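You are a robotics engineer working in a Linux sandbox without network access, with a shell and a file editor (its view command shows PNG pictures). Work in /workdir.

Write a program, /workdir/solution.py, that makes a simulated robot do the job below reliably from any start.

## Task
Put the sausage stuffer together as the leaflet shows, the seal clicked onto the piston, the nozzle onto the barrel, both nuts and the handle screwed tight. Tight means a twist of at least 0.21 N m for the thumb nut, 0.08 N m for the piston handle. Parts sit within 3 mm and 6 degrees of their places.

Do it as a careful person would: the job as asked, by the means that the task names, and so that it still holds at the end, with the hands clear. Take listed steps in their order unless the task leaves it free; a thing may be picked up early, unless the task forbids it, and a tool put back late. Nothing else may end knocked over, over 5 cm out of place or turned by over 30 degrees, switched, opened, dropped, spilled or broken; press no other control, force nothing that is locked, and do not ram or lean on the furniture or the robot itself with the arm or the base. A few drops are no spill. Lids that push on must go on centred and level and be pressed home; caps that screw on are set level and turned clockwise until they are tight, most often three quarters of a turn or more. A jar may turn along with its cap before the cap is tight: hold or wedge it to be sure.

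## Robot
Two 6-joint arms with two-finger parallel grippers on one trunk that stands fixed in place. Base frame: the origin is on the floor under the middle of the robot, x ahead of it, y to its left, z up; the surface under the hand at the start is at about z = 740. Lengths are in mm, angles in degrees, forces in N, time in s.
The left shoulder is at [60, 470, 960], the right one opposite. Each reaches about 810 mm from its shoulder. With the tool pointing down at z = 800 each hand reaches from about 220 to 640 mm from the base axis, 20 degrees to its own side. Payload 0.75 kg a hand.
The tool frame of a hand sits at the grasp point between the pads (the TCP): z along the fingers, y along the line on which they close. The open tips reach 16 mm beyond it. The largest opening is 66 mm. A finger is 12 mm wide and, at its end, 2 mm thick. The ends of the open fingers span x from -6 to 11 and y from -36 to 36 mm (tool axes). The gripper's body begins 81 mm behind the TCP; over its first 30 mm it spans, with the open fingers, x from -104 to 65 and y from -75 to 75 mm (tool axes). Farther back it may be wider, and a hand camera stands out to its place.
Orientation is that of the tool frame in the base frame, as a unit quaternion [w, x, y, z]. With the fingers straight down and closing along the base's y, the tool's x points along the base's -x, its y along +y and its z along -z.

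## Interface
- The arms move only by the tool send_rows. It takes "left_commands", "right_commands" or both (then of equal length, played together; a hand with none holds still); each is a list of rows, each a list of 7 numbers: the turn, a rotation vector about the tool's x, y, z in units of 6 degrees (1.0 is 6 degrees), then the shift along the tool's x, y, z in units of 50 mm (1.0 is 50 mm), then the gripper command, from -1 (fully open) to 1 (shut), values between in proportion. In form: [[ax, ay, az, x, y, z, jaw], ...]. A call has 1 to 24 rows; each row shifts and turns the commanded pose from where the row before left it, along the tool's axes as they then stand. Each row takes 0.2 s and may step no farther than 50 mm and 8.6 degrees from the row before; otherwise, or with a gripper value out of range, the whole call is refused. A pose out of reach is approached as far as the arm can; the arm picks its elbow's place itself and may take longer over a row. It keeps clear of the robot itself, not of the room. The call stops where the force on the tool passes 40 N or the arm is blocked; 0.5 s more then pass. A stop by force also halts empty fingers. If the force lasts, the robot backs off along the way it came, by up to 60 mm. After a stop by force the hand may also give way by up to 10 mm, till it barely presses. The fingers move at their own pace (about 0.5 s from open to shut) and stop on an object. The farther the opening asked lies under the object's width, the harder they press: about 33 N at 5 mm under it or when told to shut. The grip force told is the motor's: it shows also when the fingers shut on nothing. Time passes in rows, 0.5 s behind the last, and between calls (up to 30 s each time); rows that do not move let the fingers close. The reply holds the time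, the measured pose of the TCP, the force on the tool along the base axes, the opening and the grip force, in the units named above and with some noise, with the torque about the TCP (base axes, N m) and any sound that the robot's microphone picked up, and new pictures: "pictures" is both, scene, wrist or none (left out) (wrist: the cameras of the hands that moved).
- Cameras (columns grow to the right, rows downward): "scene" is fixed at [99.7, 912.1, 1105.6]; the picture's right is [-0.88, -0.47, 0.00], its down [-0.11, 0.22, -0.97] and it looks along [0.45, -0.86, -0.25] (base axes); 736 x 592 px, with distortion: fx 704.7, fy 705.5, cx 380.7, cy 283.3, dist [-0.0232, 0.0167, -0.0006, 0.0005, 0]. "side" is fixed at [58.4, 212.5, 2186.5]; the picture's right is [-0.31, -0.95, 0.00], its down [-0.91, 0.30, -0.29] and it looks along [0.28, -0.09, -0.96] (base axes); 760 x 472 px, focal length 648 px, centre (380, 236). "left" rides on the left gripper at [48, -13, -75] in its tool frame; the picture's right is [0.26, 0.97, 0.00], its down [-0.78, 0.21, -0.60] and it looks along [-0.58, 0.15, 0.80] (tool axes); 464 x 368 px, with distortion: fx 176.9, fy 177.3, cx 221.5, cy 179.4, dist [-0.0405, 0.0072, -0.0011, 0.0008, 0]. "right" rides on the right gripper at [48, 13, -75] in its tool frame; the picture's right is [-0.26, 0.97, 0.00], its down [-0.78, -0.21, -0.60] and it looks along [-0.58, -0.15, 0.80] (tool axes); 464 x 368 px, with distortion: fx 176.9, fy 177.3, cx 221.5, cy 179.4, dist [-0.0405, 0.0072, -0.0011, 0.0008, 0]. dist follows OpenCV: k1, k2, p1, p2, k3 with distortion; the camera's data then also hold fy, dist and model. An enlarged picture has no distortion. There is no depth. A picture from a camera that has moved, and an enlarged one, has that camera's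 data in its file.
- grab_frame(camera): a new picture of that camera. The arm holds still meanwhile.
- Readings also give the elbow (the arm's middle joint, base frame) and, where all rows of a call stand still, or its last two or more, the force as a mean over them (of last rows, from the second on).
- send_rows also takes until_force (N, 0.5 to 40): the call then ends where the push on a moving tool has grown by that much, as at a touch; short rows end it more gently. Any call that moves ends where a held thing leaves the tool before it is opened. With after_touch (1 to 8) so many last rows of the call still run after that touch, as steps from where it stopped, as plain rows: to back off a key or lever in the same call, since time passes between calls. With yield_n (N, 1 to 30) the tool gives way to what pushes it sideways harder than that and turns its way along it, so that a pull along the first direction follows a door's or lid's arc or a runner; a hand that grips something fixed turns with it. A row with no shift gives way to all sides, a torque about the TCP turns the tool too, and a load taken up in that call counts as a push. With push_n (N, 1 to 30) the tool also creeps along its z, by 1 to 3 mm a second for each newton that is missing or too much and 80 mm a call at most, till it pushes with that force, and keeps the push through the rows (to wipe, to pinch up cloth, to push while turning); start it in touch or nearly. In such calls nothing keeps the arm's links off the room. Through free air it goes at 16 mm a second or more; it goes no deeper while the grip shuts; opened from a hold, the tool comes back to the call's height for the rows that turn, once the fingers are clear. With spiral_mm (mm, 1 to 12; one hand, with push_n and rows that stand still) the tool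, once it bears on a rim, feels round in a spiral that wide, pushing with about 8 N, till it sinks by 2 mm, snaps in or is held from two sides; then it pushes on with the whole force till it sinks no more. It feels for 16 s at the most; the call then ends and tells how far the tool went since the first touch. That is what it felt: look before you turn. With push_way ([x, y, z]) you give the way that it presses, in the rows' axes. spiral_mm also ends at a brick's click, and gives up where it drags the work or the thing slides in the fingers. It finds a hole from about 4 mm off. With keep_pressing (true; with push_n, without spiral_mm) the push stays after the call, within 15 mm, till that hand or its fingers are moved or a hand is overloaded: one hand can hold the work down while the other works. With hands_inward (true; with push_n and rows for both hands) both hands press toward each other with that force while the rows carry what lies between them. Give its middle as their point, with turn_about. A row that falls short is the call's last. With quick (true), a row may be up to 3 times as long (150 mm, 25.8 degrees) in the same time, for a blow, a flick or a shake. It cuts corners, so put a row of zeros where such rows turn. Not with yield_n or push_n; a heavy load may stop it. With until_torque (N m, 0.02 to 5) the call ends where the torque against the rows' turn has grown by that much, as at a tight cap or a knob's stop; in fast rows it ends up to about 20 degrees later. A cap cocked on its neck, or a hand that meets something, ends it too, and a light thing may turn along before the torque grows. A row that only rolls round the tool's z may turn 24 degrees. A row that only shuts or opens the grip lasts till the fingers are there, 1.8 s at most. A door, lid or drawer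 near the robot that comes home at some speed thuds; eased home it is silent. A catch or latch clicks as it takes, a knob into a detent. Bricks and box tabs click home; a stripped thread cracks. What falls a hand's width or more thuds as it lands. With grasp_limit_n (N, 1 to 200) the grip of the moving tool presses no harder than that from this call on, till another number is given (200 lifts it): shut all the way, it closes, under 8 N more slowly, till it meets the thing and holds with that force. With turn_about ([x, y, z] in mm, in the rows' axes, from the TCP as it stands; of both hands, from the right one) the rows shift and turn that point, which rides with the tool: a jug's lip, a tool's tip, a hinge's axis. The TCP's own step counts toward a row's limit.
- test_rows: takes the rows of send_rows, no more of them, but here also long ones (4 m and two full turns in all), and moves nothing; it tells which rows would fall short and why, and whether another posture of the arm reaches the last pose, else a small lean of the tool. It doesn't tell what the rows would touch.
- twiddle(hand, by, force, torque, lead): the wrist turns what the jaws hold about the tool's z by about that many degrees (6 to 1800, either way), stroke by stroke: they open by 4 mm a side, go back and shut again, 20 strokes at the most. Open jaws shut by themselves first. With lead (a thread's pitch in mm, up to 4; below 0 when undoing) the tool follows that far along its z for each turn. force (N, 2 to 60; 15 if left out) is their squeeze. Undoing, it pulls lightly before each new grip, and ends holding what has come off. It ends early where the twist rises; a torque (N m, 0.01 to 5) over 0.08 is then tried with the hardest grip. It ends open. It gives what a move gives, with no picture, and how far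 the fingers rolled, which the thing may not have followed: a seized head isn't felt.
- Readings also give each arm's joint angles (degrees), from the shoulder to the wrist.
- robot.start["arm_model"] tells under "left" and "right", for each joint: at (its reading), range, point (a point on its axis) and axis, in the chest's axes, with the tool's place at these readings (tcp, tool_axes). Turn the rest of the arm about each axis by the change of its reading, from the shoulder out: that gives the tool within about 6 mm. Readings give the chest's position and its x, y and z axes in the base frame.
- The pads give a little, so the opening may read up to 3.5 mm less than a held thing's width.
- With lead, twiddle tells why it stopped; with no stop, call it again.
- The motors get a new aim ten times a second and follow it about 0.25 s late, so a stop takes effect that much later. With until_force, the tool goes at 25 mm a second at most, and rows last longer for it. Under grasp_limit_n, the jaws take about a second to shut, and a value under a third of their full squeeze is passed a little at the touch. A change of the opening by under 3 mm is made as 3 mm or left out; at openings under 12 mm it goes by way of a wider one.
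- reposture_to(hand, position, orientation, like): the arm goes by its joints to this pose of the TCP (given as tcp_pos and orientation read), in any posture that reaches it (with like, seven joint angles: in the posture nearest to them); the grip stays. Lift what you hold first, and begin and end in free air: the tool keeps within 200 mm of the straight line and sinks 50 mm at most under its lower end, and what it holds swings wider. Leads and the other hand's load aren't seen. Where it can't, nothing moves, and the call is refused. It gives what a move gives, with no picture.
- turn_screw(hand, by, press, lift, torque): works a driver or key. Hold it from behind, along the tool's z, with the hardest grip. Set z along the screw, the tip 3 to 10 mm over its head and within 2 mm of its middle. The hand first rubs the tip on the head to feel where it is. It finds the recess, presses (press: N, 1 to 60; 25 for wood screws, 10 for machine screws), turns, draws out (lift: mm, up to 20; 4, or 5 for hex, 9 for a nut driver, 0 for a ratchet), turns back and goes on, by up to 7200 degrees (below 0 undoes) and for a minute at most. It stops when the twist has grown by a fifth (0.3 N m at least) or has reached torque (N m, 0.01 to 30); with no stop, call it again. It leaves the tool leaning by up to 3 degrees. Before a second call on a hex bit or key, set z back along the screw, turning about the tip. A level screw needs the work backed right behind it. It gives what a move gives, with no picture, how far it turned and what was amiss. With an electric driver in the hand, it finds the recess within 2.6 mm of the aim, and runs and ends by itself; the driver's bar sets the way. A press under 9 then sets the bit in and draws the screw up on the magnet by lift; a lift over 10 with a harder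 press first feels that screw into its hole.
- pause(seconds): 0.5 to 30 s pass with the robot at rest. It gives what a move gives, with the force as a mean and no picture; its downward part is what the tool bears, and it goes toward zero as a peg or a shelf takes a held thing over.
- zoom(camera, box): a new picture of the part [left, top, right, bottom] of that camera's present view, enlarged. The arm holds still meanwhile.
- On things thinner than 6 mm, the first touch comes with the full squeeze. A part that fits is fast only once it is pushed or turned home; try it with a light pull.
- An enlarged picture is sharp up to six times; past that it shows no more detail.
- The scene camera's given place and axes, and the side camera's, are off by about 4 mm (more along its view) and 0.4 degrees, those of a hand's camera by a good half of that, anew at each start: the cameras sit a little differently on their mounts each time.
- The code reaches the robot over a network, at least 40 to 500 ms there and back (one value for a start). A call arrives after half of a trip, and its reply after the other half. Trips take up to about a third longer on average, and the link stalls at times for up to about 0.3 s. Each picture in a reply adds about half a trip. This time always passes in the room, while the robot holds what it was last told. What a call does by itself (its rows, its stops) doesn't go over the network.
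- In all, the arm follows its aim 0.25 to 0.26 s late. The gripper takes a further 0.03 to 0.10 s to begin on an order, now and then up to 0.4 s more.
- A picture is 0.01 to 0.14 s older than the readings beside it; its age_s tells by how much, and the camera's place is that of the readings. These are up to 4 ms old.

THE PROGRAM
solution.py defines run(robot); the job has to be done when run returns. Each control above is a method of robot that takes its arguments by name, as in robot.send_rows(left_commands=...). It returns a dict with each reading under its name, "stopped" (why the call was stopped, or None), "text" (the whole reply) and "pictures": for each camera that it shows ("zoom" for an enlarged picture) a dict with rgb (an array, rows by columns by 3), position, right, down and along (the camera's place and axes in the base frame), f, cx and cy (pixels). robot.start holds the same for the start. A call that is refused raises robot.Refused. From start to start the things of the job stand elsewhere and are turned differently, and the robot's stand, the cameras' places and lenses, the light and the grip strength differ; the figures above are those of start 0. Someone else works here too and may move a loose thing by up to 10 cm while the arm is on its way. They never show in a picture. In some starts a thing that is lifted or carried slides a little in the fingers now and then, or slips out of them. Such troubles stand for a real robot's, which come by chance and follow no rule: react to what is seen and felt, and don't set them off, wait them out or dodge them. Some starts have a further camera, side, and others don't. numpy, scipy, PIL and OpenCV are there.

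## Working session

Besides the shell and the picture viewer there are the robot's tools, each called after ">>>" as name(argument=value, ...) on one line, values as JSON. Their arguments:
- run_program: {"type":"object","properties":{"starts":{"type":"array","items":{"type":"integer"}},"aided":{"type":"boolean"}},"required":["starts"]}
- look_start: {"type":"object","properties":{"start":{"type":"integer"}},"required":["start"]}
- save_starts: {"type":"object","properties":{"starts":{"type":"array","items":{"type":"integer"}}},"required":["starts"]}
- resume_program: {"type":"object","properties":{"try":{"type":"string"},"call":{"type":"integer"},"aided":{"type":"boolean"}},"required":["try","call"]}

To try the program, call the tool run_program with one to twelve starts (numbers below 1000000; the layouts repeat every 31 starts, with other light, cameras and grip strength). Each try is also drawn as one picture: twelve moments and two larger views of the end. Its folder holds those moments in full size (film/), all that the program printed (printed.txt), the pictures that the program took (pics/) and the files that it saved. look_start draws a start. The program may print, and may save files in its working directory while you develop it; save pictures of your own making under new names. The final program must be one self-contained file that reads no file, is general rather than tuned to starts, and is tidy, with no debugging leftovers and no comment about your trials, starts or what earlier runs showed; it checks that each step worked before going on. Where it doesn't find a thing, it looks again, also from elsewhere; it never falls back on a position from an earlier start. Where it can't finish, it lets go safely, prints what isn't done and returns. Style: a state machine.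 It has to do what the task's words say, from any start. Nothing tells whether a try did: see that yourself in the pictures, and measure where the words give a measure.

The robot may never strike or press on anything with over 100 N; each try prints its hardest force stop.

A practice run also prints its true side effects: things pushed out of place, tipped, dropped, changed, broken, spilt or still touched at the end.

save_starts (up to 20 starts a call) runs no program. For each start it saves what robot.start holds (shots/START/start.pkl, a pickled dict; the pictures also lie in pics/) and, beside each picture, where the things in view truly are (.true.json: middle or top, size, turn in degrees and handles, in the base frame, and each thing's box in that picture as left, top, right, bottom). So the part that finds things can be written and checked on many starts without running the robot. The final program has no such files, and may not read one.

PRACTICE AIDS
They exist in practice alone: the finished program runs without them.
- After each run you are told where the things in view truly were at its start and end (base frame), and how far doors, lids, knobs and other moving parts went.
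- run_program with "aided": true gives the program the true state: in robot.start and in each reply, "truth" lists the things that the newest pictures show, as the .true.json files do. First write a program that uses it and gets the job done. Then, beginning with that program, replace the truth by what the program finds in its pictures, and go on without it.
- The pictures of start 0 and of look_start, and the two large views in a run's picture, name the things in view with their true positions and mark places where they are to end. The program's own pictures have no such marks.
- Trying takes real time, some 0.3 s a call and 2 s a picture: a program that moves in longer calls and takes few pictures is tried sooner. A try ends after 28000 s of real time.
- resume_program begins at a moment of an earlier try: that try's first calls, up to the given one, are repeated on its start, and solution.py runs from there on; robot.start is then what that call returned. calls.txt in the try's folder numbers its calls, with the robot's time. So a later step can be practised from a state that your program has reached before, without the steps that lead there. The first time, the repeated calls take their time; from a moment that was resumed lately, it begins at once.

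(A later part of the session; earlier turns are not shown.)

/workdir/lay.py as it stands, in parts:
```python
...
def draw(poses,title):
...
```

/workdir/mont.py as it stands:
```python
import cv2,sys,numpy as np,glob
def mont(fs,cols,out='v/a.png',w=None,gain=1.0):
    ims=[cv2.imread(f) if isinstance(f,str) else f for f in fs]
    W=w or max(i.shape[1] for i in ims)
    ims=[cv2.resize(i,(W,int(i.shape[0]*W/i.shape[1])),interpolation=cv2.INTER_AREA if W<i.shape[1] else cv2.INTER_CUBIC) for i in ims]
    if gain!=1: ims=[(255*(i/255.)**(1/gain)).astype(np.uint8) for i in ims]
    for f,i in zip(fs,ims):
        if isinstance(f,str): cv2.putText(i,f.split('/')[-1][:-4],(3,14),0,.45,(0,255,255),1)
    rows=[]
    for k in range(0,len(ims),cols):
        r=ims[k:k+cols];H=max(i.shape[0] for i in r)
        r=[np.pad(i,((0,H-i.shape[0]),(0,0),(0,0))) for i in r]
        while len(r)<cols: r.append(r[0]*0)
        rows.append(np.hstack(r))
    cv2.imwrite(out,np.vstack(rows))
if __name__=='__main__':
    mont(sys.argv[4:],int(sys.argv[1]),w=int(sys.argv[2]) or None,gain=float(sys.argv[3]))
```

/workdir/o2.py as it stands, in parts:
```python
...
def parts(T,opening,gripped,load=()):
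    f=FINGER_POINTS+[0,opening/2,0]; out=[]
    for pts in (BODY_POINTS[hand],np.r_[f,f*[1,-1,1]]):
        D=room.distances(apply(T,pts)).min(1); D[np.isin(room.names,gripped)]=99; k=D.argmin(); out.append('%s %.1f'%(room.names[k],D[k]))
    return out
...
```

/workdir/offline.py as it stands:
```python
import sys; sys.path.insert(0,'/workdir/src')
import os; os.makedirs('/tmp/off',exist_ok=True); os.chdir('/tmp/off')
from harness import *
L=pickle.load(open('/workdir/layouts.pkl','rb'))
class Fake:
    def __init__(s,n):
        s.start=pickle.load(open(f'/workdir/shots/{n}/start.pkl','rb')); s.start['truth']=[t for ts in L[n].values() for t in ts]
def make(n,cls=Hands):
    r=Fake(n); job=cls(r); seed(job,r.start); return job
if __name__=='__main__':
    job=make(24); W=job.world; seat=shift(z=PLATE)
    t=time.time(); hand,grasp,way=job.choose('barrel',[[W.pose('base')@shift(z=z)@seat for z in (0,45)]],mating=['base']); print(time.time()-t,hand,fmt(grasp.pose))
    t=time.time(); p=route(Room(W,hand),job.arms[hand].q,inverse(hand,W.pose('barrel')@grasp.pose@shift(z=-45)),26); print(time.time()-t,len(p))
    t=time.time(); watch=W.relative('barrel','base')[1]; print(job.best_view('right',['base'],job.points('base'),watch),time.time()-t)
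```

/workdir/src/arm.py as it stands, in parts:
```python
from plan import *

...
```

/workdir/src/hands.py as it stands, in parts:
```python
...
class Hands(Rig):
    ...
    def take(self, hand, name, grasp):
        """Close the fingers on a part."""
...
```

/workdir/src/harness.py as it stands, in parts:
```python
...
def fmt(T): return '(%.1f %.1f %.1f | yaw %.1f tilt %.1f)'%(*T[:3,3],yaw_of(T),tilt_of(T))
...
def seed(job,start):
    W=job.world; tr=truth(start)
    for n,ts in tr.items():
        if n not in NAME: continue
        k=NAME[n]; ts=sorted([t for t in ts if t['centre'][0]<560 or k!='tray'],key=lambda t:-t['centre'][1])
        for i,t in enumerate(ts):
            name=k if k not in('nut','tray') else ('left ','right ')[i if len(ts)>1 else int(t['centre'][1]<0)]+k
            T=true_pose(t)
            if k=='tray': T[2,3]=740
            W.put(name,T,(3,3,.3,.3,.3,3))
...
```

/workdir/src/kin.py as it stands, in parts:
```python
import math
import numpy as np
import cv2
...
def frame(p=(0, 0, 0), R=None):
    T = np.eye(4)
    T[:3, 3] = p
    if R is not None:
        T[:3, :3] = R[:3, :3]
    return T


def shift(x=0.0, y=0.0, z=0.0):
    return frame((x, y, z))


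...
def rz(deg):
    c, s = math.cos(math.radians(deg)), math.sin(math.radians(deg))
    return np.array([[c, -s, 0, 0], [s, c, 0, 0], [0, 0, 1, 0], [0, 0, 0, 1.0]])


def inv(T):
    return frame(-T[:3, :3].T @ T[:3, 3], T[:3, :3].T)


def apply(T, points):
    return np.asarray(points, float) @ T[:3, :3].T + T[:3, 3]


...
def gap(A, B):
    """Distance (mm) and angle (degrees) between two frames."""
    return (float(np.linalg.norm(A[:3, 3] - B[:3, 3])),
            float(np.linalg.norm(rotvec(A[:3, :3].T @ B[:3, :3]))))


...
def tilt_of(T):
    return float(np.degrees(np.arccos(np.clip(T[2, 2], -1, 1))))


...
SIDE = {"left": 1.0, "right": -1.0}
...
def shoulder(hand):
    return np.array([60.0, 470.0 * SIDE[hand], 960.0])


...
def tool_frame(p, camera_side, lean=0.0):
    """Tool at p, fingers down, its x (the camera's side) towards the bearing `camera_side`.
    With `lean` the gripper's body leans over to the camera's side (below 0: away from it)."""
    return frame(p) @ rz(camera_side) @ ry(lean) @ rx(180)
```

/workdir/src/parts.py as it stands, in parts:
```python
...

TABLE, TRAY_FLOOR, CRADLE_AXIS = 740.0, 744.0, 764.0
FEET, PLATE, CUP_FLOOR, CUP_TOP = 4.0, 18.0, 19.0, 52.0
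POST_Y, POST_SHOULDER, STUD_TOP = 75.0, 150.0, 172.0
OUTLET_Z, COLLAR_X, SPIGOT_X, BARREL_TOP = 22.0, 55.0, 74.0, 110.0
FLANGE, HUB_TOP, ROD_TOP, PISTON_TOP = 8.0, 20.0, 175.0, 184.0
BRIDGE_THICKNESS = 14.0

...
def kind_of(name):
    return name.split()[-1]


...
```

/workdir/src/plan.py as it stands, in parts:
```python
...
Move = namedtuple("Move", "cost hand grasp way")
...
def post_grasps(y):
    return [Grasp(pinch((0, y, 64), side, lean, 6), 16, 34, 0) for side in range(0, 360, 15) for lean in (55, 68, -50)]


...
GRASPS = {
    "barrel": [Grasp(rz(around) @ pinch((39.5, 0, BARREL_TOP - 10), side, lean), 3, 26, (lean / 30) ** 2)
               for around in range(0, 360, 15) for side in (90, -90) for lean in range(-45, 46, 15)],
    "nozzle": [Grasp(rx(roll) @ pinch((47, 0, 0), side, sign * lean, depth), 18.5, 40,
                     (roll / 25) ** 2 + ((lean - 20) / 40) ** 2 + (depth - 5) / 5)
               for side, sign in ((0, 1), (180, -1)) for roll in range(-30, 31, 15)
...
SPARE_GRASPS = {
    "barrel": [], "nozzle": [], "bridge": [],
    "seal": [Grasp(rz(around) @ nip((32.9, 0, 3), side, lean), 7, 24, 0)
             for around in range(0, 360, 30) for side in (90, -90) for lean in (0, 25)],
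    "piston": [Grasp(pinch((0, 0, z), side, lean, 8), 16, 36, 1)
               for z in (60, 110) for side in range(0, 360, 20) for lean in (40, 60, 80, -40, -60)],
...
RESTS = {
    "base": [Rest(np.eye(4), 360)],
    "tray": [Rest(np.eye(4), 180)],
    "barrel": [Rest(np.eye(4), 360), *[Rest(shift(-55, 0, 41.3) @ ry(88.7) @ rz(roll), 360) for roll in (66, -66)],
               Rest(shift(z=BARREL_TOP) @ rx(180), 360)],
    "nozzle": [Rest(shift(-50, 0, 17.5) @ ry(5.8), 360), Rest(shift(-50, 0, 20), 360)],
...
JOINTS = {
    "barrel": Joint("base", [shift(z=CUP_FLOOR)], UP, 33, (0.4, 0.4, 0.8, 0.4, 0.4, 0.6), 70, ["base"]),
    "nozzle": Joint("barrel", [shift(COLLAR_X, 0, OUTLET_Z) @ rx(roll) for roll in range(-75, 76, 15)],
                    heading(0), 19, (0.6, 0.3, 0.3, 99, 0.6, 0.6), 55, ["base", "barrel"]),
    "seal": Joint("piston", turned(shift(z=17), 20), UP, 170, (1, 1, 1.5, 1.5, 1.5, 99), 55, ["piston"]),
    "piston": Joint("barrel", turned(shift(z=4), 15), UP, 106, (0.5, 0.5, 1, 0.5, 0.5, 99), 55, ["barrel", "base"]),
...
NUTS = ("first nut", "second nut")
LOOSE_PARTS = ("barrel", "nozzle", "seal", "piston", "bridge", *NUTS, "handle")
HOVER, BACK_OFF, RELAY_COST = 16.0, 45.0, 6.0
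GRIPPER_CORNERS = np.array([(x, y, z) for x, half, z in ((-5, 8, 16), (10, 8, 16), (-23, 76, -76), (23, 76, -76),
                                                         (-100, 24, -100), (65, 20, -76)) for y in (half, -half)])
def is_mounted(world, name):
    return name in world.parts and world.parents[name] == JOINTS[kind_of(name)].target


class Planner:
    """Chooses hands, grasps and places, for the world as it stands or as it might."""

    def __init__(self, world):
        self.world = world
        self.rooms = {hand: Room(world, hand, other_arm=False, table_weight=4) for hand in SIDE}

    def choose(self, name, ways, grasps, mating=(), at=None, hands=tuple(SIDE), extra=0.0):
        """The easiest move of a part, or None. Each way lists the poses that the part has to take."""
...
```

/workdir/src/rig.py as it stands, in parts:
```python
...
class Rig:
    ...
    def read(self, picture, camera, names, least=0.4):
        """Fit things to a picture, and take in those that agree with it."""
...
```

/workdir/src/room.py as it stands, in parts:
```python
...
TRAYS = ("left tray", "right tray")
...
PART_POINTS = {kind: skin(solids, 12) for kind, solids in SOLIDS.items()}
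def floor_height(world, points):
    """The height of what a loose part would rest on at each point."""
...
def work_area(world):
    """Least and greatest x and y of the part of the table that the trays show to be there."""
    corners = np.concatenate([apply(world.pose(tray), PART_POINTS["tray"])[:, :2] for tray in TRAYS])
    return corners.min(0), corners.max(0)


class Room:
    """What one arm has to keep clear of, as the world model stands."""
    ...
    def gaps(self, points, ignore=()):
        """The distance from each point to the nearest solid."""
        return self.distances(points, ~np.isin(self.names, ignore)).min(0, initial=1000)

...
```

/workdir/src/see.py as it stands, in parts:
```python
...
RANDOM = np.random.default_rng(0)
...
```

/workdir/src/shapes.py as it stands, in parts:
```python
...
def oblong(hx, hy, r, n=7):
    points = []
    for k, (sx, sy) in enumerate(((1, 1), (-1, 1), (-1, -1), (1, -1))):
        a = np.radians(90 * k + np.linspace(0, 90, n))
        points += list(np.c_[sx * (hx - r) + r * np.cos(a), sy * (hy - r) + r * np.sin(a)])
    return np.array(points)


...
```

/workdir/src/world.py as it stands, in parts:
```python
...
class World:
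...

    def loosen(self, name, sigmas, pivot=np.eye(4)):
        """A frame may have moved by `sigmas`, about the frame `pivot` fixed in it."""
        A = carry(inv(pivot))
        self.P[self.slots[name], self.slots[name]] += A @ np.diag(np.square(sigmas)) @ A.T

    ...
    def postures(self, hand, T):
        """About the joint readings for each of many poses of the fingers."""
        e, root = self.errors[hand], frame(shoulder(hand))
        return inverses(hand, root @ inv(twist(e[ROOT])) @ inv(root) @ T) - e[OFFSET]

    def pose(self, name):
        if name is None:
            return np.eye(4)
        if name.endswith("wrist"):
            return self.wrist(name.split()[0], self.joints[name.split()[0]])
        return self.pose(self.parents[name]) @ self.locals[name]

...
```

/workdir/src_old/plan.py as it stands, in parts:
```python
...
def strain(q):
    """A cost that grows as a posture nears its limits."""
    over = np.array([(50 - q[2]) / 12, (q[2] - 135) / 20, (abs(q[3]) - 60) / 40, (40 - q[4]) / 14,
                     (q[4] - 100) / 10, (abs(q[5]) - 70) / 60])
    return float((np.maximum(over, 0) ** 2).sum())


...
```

```bash
cd /workdir && python - <<'EOF'
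s=open('src/plan.py').read()
a=s.index('class Planner:')
s=s[:a]+'''def free_seats(world, name):
    joint = JOINTS[kind_of(name)]
    taken = [world.locals[nut][:3, 3] for nut in NUTS if name in NUTS and nut != name and is_mounted(world, nut)]
    return [seat for seat in joint.seats if all(np.linalg.norm(seat[:3, 3] - p) > 30 for p in taken)]


def rank(T):
    """0 for a part that is the right way up, 1 on its side, 2 upside down."""
    return round(tilt_of(T) / 90)


class Planner:
    """Chooses hands, grasps and places, for the world as it stands or as it might."""

    def __init__(self, world):
        self.world = world
        self.rooms = {hand: Room(world, hand, other_arm=False, table_weight=4) for hand in SIDE}

    def clearance(self, hand, poses, opening, load=(), mating=(), least=40.0):
        for T, q in zip(poses, self.world.postures(hand, poses)):
            if least > 1:
                least = min(least, self.rooms[hand].clearance(q, opening, load, [*mating, "table"], T, 1))
        return least

    def choose(self, name, ways, grasps, mating=(), hands=tuple(SIDE), extra=0.0):
        """The easiest move of a part, or None. Each way lists the poses that the part has to take."""
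        world, at, ways, options = self.world, self.world.pose(name), np.array(ways), []
        grasps = [g for g in grasps if apply(at @ g.pose, GRIPPER_CORNERS)[:, 2].min() > TABLE]
        G = np.array([g.pose for g in grasps]).reshape(-1, 1, 4, 4)
        approach = at @ G @ [shift(z=-back) for back in (0, BACK_OFF / 2, BACK_OFF)]
        for hand in hands:
            taking = strain(world.postures(hand, approach)).max(1)
            usable = np.flatnonzero(np.isfinite(taking))
            costs = strain(world.postures(hand, ways @ G[usable, None])).max(2, initial=0) + extra
            for g, row in zip(usable, costs + taking[usable, None]):
                options += [(row[w] + grasps[g].cost, hand, g, w) for w in np.argsort(row)[:12] if np.isfinite(row[w])]
        spare, best, group = {}, None, world.group(name)
        for cost, hand, g, w in sorted(options)[:2000]:
            if best is not None and cost > best.cost - 0.4:
                break
            grasp = grasps[g]
            if (hand, g) not in spare:
                spare[hand, g] = self.clearance(hand, approach[g], grasp.opening)
            if spare[hand, g] > 1:
                load = [(part, inv(grasp.pose) @ local) for part, local in group]
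                least = self.clearance(hand, ways[w, ::-1] @ grasp.pose, grasp.opening, load, mating, spare[hand, g])
                cost += (max(9 - least, 0) / 4) ** 2
                if least > 1 and (best is None or cost < best.cost):
                    best = Move(cost, hand, grasp, ways[w])
        return best

    def ways_in(self, name):
        joint = JOINTS[kind_of(name)]
        steps = np.linspace(joint.entry + HOVER, 0, 2 + joint.entry // 60)
        target = self.world.pose(joint.target)
        return np.array([[target @ frame(x * joint.out) @ seat for x in steps] for seat in free_seats(self.world, name)])

    def direct(self, name):
        """The move that brings a part from where it lies into its seat, or None."""
        return self.choose(name, self.ways_in(name), GRASPS[kind_of(name)], JOINTS[kind_of(name)].mating)

    def spots(self, name, count=1200):
        """Free places on the table and the trays for a part, in its first two ways of lying."""
        world, kind = self.world, kind_of(name)
        low, high = work_area(world)
        rests = RESTS[kind][:2 if rank(world.pose(name)) == 2 else 1]
        points = np.c_[RANDOM.uniform(np.maximum(low + 30, (235, -600)), high - 30, (3 * count, 2)), np.zeros(3 * count)]
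        points[:, 2] = np.minimum(floor_height(world, points), TRAY_FLOOR)
        yaws = Rotation.from_euler("z", RANDOM.uniform(0, 360, (len(points), 1)), degrees=True).as_matrix()
        poses = np.array([frame(p, R) @ rests[k % len(rests)].pose for k, (p, R) in enumerate(zip(points, yaws))])
        skin_points = PART_POINTS[kind][RANDOM.permutation(len(PART_POINTS[kind]))[:30]]
        X = skin_points @ poses[:, :3, :3].transpose(0, 2, 1) + poses[:, None, :3, 3]
        X[..., 2] = np.minimum(X[..., 2], TABLE + 9)
        room = self.rooms["left"].gaps(X.reshape(-1, 3), ["table", *[part for part, _ in world.group(name)]])
        inside = ((X[..., :2] > low) & (X[..., :2] < high)).all((1, 2))
        return poses[inside & (room.reshape(len(poses), -1).min(1) > 20)][:count]

    def put_aside(self, name, spots, extra=0.0, **options):
        kind = kind_of(name)
        order = np.argsort(extra + np.zeros(len(spots)))[:200]
        ways = np.stack([shift(z=30) @ spots[order], spots[order]], 1)
        options.setdefault("grasps", GRASPS[kind] + SPARE_GRASPS[kind])
        return self.choose(name, ways, extra=(extra + np.zeros(len(spots)))[order], **options)

    def relay(self, name, aside=None):
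        """A move to a place from which the part can be fitted, or else nearer to that, or None.
        `aside` is the planner of the world in which that move is made, if that is not this one."""
        world, aside, grasps = self.world, aside or self, GRASPS[kind_of(name)]
        spots, G = aside.spots(name), np.array([g.pose for g in grasps])
        onward = np.full(len(spots), np.inf)
        for hand in SIDE:
            giving = strain(world.postures(hand, self.ways_in(name) @ G[:, None, None])).max(2).min(1)
            giving += [g.cost for g in grasps]
            best = np.argsort(giving)[:24]
            taking = strain(world.postures(hand, spots[:, None] @ G[best])) + giving[best]
            onward = np.minimum(onward, taking.min(1))

        def remoteness(T):
            return 40 + 30 * rank(T) + np.linalg.norm(T[:2, 3] - world.pose("base")[:2, 3]) / 30

        stages = np.array([remoteness(T) for T in spots])
        onward[[rank(T) > 0 for T in spots]] = np.inf
        for _ in range(4):
            move = aside.put_aside(name, spots, onward)
            if move is None:
                break
            second = Planner(world.imagine(name, move.way[-1])).direct(name)
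            spot = np.argmin(np.linalg.norm(spots - move.way[-1], axis=(1, 2)))
            if second is not None:
                return move._replace(cost=move.cost - onward[spot] + second.cost + RELAY_COST)
            onward[np.linalg.norm(spots[:, :2, 3] - move.way[-1][:2, 3], axis=1) < 30] = np.inf
        return aside.put_aside(name, spots, np.where(stages < remoteness(world.pose(name)) - 3, stages, np.inf))

    def next_move(self, name):
        """The next move with a part (or None), and whether that ends in its seat."""
        direct = self.direct(name)
        relay = self.relay(name) if direct is None or direct.cost > RELAY_COST + 3 else None
        return (direct, True) if relay is None or (direct is not None and direct.cost < relay.cost) else (relay, False)
'''
open('src/plan.py','w').write(s)
s=open('src/world.py').read()
s=s.replace('''    def loosen(self,''','''    def imagine(self, name, local, parent=None):
        """A copy for planning, with one part elsewhere."""
        other = copy.copy(self)
        other.locals, other.parents = {**self.locals, name: local}, {**self.parents, name: parent}
        other.parts = [*self.parts, *([] if name in self.parts else [name])]
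        return other

    def loosen(self,''')
open('src/world.py','w').write(s)
s=open('src/kin.py').read()
s=s.replace('import math\n','import copy\nimport math\nfrom collections import Counter, namedtuple\n\n')
open('src/kin.py','w').write(s)
s=open('src/parts.py').read()
s=s.replace('BRIDGE_THICKNESS = 14.0','BRIDGE_THICKNESS, NUT_SEAT = 14.0, 164.0').replace('TABLE, TRAY_FLOOR, CRADLE_AXIS = 740.0, 744.0, 764.0','TABLE, TRAY_FLOOR = 740.0, 744.0')
open('src/parts.py','w').write(s)
EOF
cat > src/site.txt <<'EOF'
EOF
rm src/site.txt
cat > src/drag.py <<'EOF'
from plan import *

# ------------------------------------------------------- placing the base

Drag = namedtuple("Drag", "move post blockers")
DRAG_COST, DRAG_STEP, DRAG_STEPS = 4.0, 15.0, 12
PIVOT_ARM = 160.0   # drawn sideways by a post, the base turns about a point this far from that post
BASE_RIM = np.concatenate([oblong(62.5, 100, 19.5, 3), *[[(x, y), (-x, -y)] for x, y in
                           ((62.5, 0), (62.5, 40), (62.5, -40), (0, 100))]]) @ [1, 1j]


class Chart:
    """Distances to the things in a room, at one height, for points given as complex numbers."""

    def __init__(self, room, height, only=None, ignore=()):
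        x, y = np.meshgrid(np.arange(0, 800, 5.0), np.arange(-500, 500, 5.0), indexing="ij")
        ignore = [*ignore, *[name for name in room.names if only is not None and name not in only]]
        self.grid = room.gaps(np.c_[x.ravel(), y.ravel(), np.full(x.size, height)], ignore).reshape(x.shape)

    def __call__(self, z):
        i, j = np.rint(z.real / 5).astype(int), np.rint(z.imag / 5).astype(int) + 100
        return self.grid[np.clip(i, 0, len(self.grid) - 1), np.clip(j, 0, self.grid.shape[1] - 1)]


def level_pose(middle, facing):
    return shift(middle.real, middle.imag, TABLE) @ rz(np.degrees(np.angle(facing)))


def dragged(middle, facing, post, step):
    """The base's middle and facing (complex) after a post at `post` along its y was moved by a small step."""
    moved = middle + 1j * post * facing + step
    facing = facing * np.exp(-1j * np.sign(post) * (step / facing).real / PIVOT_ARM)
    return moved - 1j * post * facing, facing


class Siting:
    """Finds where the base should stand for the arms to reach all of it, and how to drag it there."""

    def __init__(self, world):
        self.world, self.planner = world, Planner(world)
        self.todo = [name for name in LOOSE_PARTS if not is_mounted(world, name)]
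        room, B = self.planner.rooms["left"], world.pose("base")
        self.start = complex(*B[:2, 3]), complex(*B[:2, 0])
        fixed = ["table", *[name for name, _ in world.group("base")]]
        self.small = [name for name in self.todo if kind_of(name) in ("nut", "handle")]
        self.walls = Chart(room, TABLE + 9, ignore=fixed + self.small)
        self.walls.grid = np.minimum(self.walls.grid, np.arange(0, 800, 5.0)[:, None] - work_area(world)[0][0] + 15)
        self.movable = {name: Chart(room, TABLE + 9, only=[name]) for name in self.small}
        self.headroom = Chart(room, TABLE + CUP_FLOOR + OUTLET_Z, ignore=fixed + ["barrel", "nozzle"])
        self.takers = {name: [hand for hand in SIDE if self.planner.choose(
            name, np.zeros((1, 0, 4, 4)), GRASPS[kind_of(name)], hands=[hand])] for name in self.small}

    def rim(self, chart, middle, facing):
        return chart(middle[..., None] + facing[..., None] * BASE_RIM).min(-1)

    def overhead(self, hand, z, height):
        """The strain of an upright tool over points."""
        T = np.tile(np.eye(4), (len(z), 1, 1))
        outward = z - complex(*shoulder(hand)[:2])
        T[:, 0, 3], T[:, 2, 3] = abs(outward), height
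        return strain(self.world.postures(hand, frame(shoulder(hand) * [1, 1, 0]) @ rz(-45 * SIDE[hand]) @ T
                                          @ tool_frame((0, 0, 0), 180)))

    def screw_cost(self, name, z, height):
        return np.min([self.overhead(hand, z, height) + RELAY_COST * (hand not in self.takers[name])
                       for hand in SIDE], 0)

    def rough_cost(self, middle, facing):
        """About how hard the rest of the job would be with the base there."""
        cost = sum((np.maximum(abs(middle - complex(*shoulder(hand)[:2])) - 640, 0) / 35) ** 2 for hand in SIDE)
        if "handle" in self.todo:
            cost += self.screw_cost("handle", middle, TABLE + 250)
        nuts = [nut for nut in NUTS if nut in self.todo]
        cost += np.min([sum((self.screw_cost(nut, middle + 1j * y * facing, TABLE + 210) for nut, y in zip(nuts, posts)),
                            np.zeros(len(middle))) for posts in ((POST_Y, -POST_Y), (-POST_Y, POST_Y))], 0)
        if "nozzle" in self.todo:
            line = middle[:, None] + facing[:, None] * np.array([80, 105, 130, 160, 190])
            cost += (np.maximum(28 - (self.headroom(line) + [0, 0, -4, 4, 6]).min(1), 0) / 3.5) ** 2
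            cost += (np.maximum(abs(line[:, 2] - complex(*shoulder("left")[:2])) - 620, 0) / 35) ** 2
        return cost

    def candidates(self):
        """Ways of up to three drags: rough cost, end pose, and the first drag's post, step and length."""
        middle, facing = (np.array([z]) for z in self.start)
        least = min(7.0, self.rim(self.walls, middle, facing)[0] - 1)
        spent, first, hit = np.zeros(1), np.zeros((1, 3), complex), np.zeros((1, len(self.small)), bool)
        found = [(self.rough_cost(middle, facing), spent, middle, facing, first)]
        posts, steps = (a.ravel() for a in np.meshgrid([POST_Y, -POST_Y], DRAG_STEP * np.exp(np.arange(24) * 1j * np.pi / 12)))
        for depth in range(3):
            k, j = np.divmod(np.arange(len(middle) * len(posts)), len(posts))
            m, f, h, reached = middle[k], facing[k], hit[k], []
            for n in range(1, DRAG_STEPS + 1):
                m, f = dragged(m, f, posts[j], steps[j])
                arms = np.min([abs(m + 1j * posts[j] * f - complex(*shoulder(hand)[:2])) for hand in SIDE], 0)
                ok = (self.rim(self.walls, m, f) > least) & (arms < 700)
                m, f, k, j, h = m[ok], f[ok], k[ok], j[ok], h[ok]
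                for i, name in enumerate(self.small):
                    h[:, i] |= self.rim(self.movable[name], m, f) < 12
                cost = spent[k] + DRAG_COST + n * 0.12 + RELAY_COST * (h.sum(1) - hit[k].sum(1))
                how = first[k] if depth else np.c_[posts[j], steps[j], np.full(len(j), n)]
                reached.append((cost, m, f, how, h.copy()))
            spent, middle, facing, first, hit = (np.concatenate(column) for column in zip(*reached))
            order = np.argsort(spent)
            cells = np.rint(np.c_[middle.real / 10, middle.imag / 10, np.angle(facing) / 0.17]) @ [1, 1e3, 1e6]
            keep = order[np.unique(cells[order], return_index=True)[1]]
            cost = spent[keep] + self.rough_cost(middle[keep], facing[keep])
            found.append((cost, spent[keep], middle[keep], facing[keep], first[keep]))
            keep = keep[np.argsort(np.minimum(cost, spent[keep] + 25) + RANDOM.uniform(0, 12, len(keep)))[:400]]
            spent, middle, facing, first, hit = spent[keep], middle[keep], facing[keep], first[keep], hit[keep]
        return [np.concatenate(column) for column in zip(*found)]

    def true_cost(self, B, limit):
        """The cost of fitting all the rest with the base at B; endless if it is over the limit."""
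        world, total = self.world.imagine("base", B), 0.0
        for name in self.todo:
            joint, seat = JOINTS[kind_of(name)], free_seats(world, name)[0]
            if name != "seal":
                planner = Planner(world)
                move = planner.direct(name)
                if move is None and (name in self.small or rank(world.pose(name))):
                    move = planner.relay(name)
                total += np.inf if move is None else min(move.cost, 20)
                if total > limit or move is None:
                    return np.inf
                ends = [world.pose(joint.target) @ seat for seat in free_seats(world, name)]
                seat = free_seats(world, name)[np.argmin([gap(T, move.way[-1])[0] for T in ends])]
            world = world.imagine(name, seat, joint.target)
        return total

    def drag(self, post, step, count):
        """A drag with its hand and grasp and the small parts that lie in its way, or None."""
        track = [self.start]
        for _ in range(count):
            track.append(dragged(*track[-1], post, step))
        middle, facing = np.array(track[1:]).T
        blockers = [name for name in self.small if self.rim(self.movable[name], middle, facing).min() < 12]
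        world = self.world
        for name in blockers:
            world = world.imagine(name, shift(z=-1000))
        way = [level_pose(*pose) for pose in track[1:]]
        move = Planner(world).choose("base", [way], post_grasps(post), TRAYS)
        return move and Drag(move, post, blockers)

    def plan(self):
        """The base's best place and the first drag towards it (None if it is there)."""
        rough, spent, middle, facing, first = self.candidates()
        best, tried, drags = (np.inf, None, None), [], {}
        for k in [0, *np.argsort(rough)[:4000]]:
            if len(tried) > (8 if best[1] is not None else 40) or spent[k] > best[0]:
                break
            if not np.isfinite(rough[k]) or any(abs(middle[k] - m) + 90 * abs(facing[k] - f) < 35 for m, f in tried):
                continue
            how = first[k][0].real, first[k][1], int(first[k][2].real)
            if k and how not in drags:
                drags[how] = self.drag(*how) if len(drags) < 60 else None
            if not k or drags[how]:
                tried.append((middle[k], facing[k]))
                cost = spent[k] + (drags[how].move.cost / 2 if k else 0)
                cost += self.true_cost(level_pose(middle[k], facing[k]), best[0] - cost)
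                if cost < best[0]:
                    best = cost, level_pose(middle[k], facing[k]), drags.get(how)
        return best
EOF
sed -i 's/^from plan import \*/from drag import */' src/arm.py
python - <<'EOF'
s=open('/workdir/src/harness.py').read()
s=s.replace("""            name=k if k not in('nut','tray') else ('left ','right ')[i if len(ts)>1 else int(t['centre'][1]<0)]+k""","""            name=k if k not in('nut','tray') else (('left ','right ') if k=='tray' else ('first ','second '))[i if len(ts)>1 else int(t['centre'][1]<0)]+k""")
open('/workdir/src/harness.py','w').write(s)
EOF
cat > t13.py <<'EOF'
from offline import *
sys.path.insert(0,'/workdir')
for n in map(int,sys.argv[1:]):
    job=make(n); W=job.world; t=time.time(); S=Siting(W); t1=time.time()-t
    cost,B,drag=S.plan()
    print(n,'t %.1f %.1f'%(t1,time.time()-t),'from',fmt(W.pose('base')),'cost %.1f'%cost,B is not None and fmt(B),drag and (drag.post,drag.move.hand,len(drag.move.way),'%.1f'%drag.move.cost,drag.blockers),S.takers,flush=True)
EOF
python t13.py 0 1 2 3 24
```

```text
0 t 0.1 1.2 from (444.0 -3.0 740.0 | yaw 11.0 tilt 0.0) cost 10.2 (409.3 -55.8 740.0 | yaw 45.9 tilt 0.0) (np.float64(75.0), 'left', 7, '0.5', []) {'first nut': ['left'], 'second nut': ['right'], 'handle': ['right']}
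1 t 0.0 1.1 from (452.0 14.0 740.0 | yaw 23.0 tilt 0.0) cost 13.3 (366.3 -45.4 740.0 | yaw 56.9 tilt 0.0) (np.float64(75.0), 'left', 9, '0.9', []) {'first nut': ['left'], 'second nut': ['right'], 'handle': ['right']}
2 t 0.0 3.8 from (434.0 -30.0 740.0 | yaw -168.0 tilt 0.0) cost 22.0 (376.1 -35.3 740.0 | yaw 155.1 tilt 0.0) (np.float64(75.0), 'right', 7, '0.8', []) {'first nut': ['left'], 'second nut': ['right'], 'handle': ['right']}
3 t 0.0 2.6 from (501.0 -191.0 740.0 | yaw -170.0 tilt 0.0) cost 21.0 (397.4 -110.1 740.0 | yaw 175.9 tilt 0.0) (np.float64(-75.0), 'right', 5, '0.0', []) {'first nut': ['left'], 'second nut': ['right'], 'handle': ['right']}
24 t 0.0 2.9 from (362.0 10.0 740.0 | yaw -142.0 tilt 0.0) cost 20.5 (395.6 33.1 740.0 | yaw -168.6 tilt 0.0) (np.float64(-75.0), 'left', 5, '0.1', []) {'first nut': ['left'], 'second nut': ['right'], 'handle': []}
```

```bash
cd /workdir && cat > t13.py <<'EOF'
from offline import *
sys.path.insert(0,'/workdir'); os.chdir('/workdir')
from lay import draw
from mont import mont
ims=[]
for n in (list(map(int,sys.argv[1:])) or range(31)):
    job=make(n); W=job.world; t=time.time(); B0=W.pose('base'); log=[]
    before={p:W.pose(p) for p in W.parts}
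    for k in range(5):
        cost,B,drag=Siting(W).plan()
        log.append('%.0f'%cost)
        if drag is None: break
        log.append('%s%+d x%d %s'%(drag.move.hand[0],drag.post,len(drag.move.way),drag.blockers or ''))
        for name in drag.blockers:
            G=W
            for i,T in enumerate([*drag.move.way,B]): G=G.imagine('%d base'%i,T)
            m=Planner(W.imagine('base',B)).relay(name,Planner(G))
            if m is None: log.append('NOSTOW'); break
            W.put(name,m.way[-1],(1,)*6)
        W.put('base',drag.move.way[-1]@shift(*np.random.normal(0,3,2))@rz(np.random.normal(0,3)),(1,)*6)
    B=W.pose('base'); steps=[]; extra=[]
    for name in LOOSE_PARTS:
        for k in range(3):
            m,final=Planner(W).next_move(name)
            if m is None: steps.append(name+':NONE'); break
            steps.append('%s:%s%.0f%s'%(name[:3],m.hand[0],m.cost,'' if final else '*'))
            if final:
                t_=JOINTS[kind_of(name)].target; W.put(name,inv(W.pose(t_))@m.way[-1],(1,)*6,t_); break
            W.put(name,m.way[-1],(1,)*6); extra.append((name,m.way[-1]))
    print(n,'t %.0f'%(time.time()-t),' '.join(log),'|',' '.join(steps),flush=True)
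    ims.append(draw([*before.items(),('new base',B),*extra],str(n))[:,40:-40])
mont(ims,4)
EOF
python t13.py
```

```text
0 t 2 10 l+75 x7  6 | bar:l1 noz:l1 sea:r6 pis:r0 bri:r1 fir:l1 sec:r1 han:r1
1 t 3 13 l+75 x9  8 r-75 x2  3 | bar:l0 noz:l0 sea:r5 pis:r0 bri:r0 fir:l2 sec:r0 han:r1
2 t 9 22 r+75 x7  20 r+75 x6  14 | bar:l0 noz:l1 sea:r7 pis:r0 bri:r2 fir:l4 sec:r7 han:r1
3 t 7 20 r-75 x5  16 r+75 x7  11 | bar:l2 noz:l1 sea:r5 pis:r0 bri:r0 fir:l7* fir:r0 sec:r1 han:r1
4 t 2 14 r+75 x7  9 l-75 x7  4 | bar:l0 noz:l0 sea:r6 pis:r0 bri:r1 fir:l1 sec:r0 han:r1
5 t 2 15 r+75 x8  10 l-75 x7  5 | bar:l0 noz:l1 sea:r6 pis:r0 bri:r0 fir:l0 sec:r0 han:r3
6 t 5 inf | bar:l2 noz:l1 sea:r7 pis:r0 bri:r1 fir:l7* fir:r1 sec:r45* second nut:NONE han:r5
7 t 2 12 l+75 x9  6 | bar:l0 noz:l1 sea:r6 pis:r0 bri:r0 fir:l1 sec:r1 han:r2
8 t 4 14 r+75 x4  11 l-75 x12  4 | bar:l0 noz:l1 sea:r45* seal:NONE pis:r0 bri:r0 fir:l0 sec:r2 han:r0
9 t 9 24 l+75 x12  22 l-75 x4  18 l-75 x6  19 r-75 x5  13 | bar:l0 noz:l0 sea:r6 pis:r0 bri:r0 fir:l7 sec:r3 han:r3
10 t 3 13 r-75 x8  9 l+75 x4  4 | bar:l0 noz:l2 sea:r6 pis:r0 bri:r0 fir:l0 sec:r1 han:r0
11 t 2 14 r-75 x11  8 | bar:l0 noz:l2 sea:r6 pis:r0 bri:r0 fir:l2 sec:r1 han:r2
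12 t 5 16 r+75 x10  13 l-75 x2  8 | bar:l0 noz:l1 sea:r6 pis:r0 bri:r0 fir:l6 sec:r0 han:r0
13 t 2 15 l-75 x8  9 | bar:l0 noz:l2 sea:r5 pis:r0 bri:r0 fir:l0 sec:r2 han:r5
14 t 2 13 l-75 x5  7 | bar:l0 noz:l1 sea:r6 pis:r0 bri:r0 fir:l2 sec:r1 han:r2
15 t 3 17 r-75 x6  15 l+75 x11  7 | bar:l0 noz:l1 sea:r6 pis:r0 bri:r1 fir:l0 sec:r4 han:r0
16 t 11 43 r-75 x10  38 l+75 x4  37 | bar:l0 noz:l6 sea:r5 pis:r1 bri:r2 fir:l2 sec:r6 han:r15* han:l2
17 t 9 28 l+75 x11  21 | bar:l0 noz:l1 sea:r6 pis:r0 bri:r1 fir:l8* fir:l0 sec:r3 han:r8* han:r0
18 t 9 25 l-75 x6  20 l-75 x12  15 | bar:l0 noz:l2 sea:r5 pis:r1 bri:r2 fir:l0 sec:r0 han:l10* han:l0
19 t 5 24 l+75 x8  18 | bar:l0 noz:l2 sea:r5 pis:r3 bri:r5 fir:l0 sec:r47* sec:l8* sec:l2 han:l1
20 t 4 inf | bar:l2 noz:l1 sea:r5 pis:r2 bri:r4 fir:l45* first nut:NONE sec:l45* second nut:NONE han:r46* handle:NONE
21 t 4 17 l+75 x6  13 | bar:l0 noz:l0 sea:r6 pis:r0 bri:r1 fir:l3 sec:r7 han:r2
22 t 9 32 l-75 x2  22 l-75 x11  17 l+75 x4  12 r+75 x10  8 | bar:l0 noz:l2 sea:r14* sea:r7 pis:r0 bri:r0 fir:l1 sec:r2 han:r2
23 t 2 15 r-75 x12  8 | bar:l0 noz:l2 sea:r5 pis:r0 bri:r0 fir:l1 sec:r1 han:r3
24 t 3 19 | bar:l0 noz:l1 sea:r6 pis:r0 bri:r2 fir:l1 sec:r0 han:r14* han:l2
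25 t 6 20 l+75 x5  15 | bar:l0 noz:l0 sea:r7 pis:r0 bri:r1 fir:l4 sec:r8* sec:r0 han:r2
26 t 2 11 r+75 x6  6 | bar:l0 noz:l1 sea:r6 pis:r0 bri:r2 fir:l0 sec:r0 han:r2
27 t 2 14 l-75 x6  9 | bar:l0 noz:r0 sea:r7 pis:r0 bri:r2 fir:l1 sec:r2 han:r3
28 t 6 25 l-75 x9  20 | bar:l0 noz:l1 sea:r5 pis:r1 bri:r2 fir:l5 sec:r2 han:l9* han:l0
29 t 5 37 r+75 x8  33 r-75 x7  28 | bar:l6 noz:l0 sea:r5 pis:r0 bri:r0 fir:l49* first nut:NONE sec:r0 han:r1
30 t 15 35 l-75 x3  31 r-75 x8  32 l+75 x7  27 | bar:l0 noz:l4 sea:r6 pis:r1 bri:r3 fir:l8* fir:l1 sec:r1 han:r9* han:l0
```

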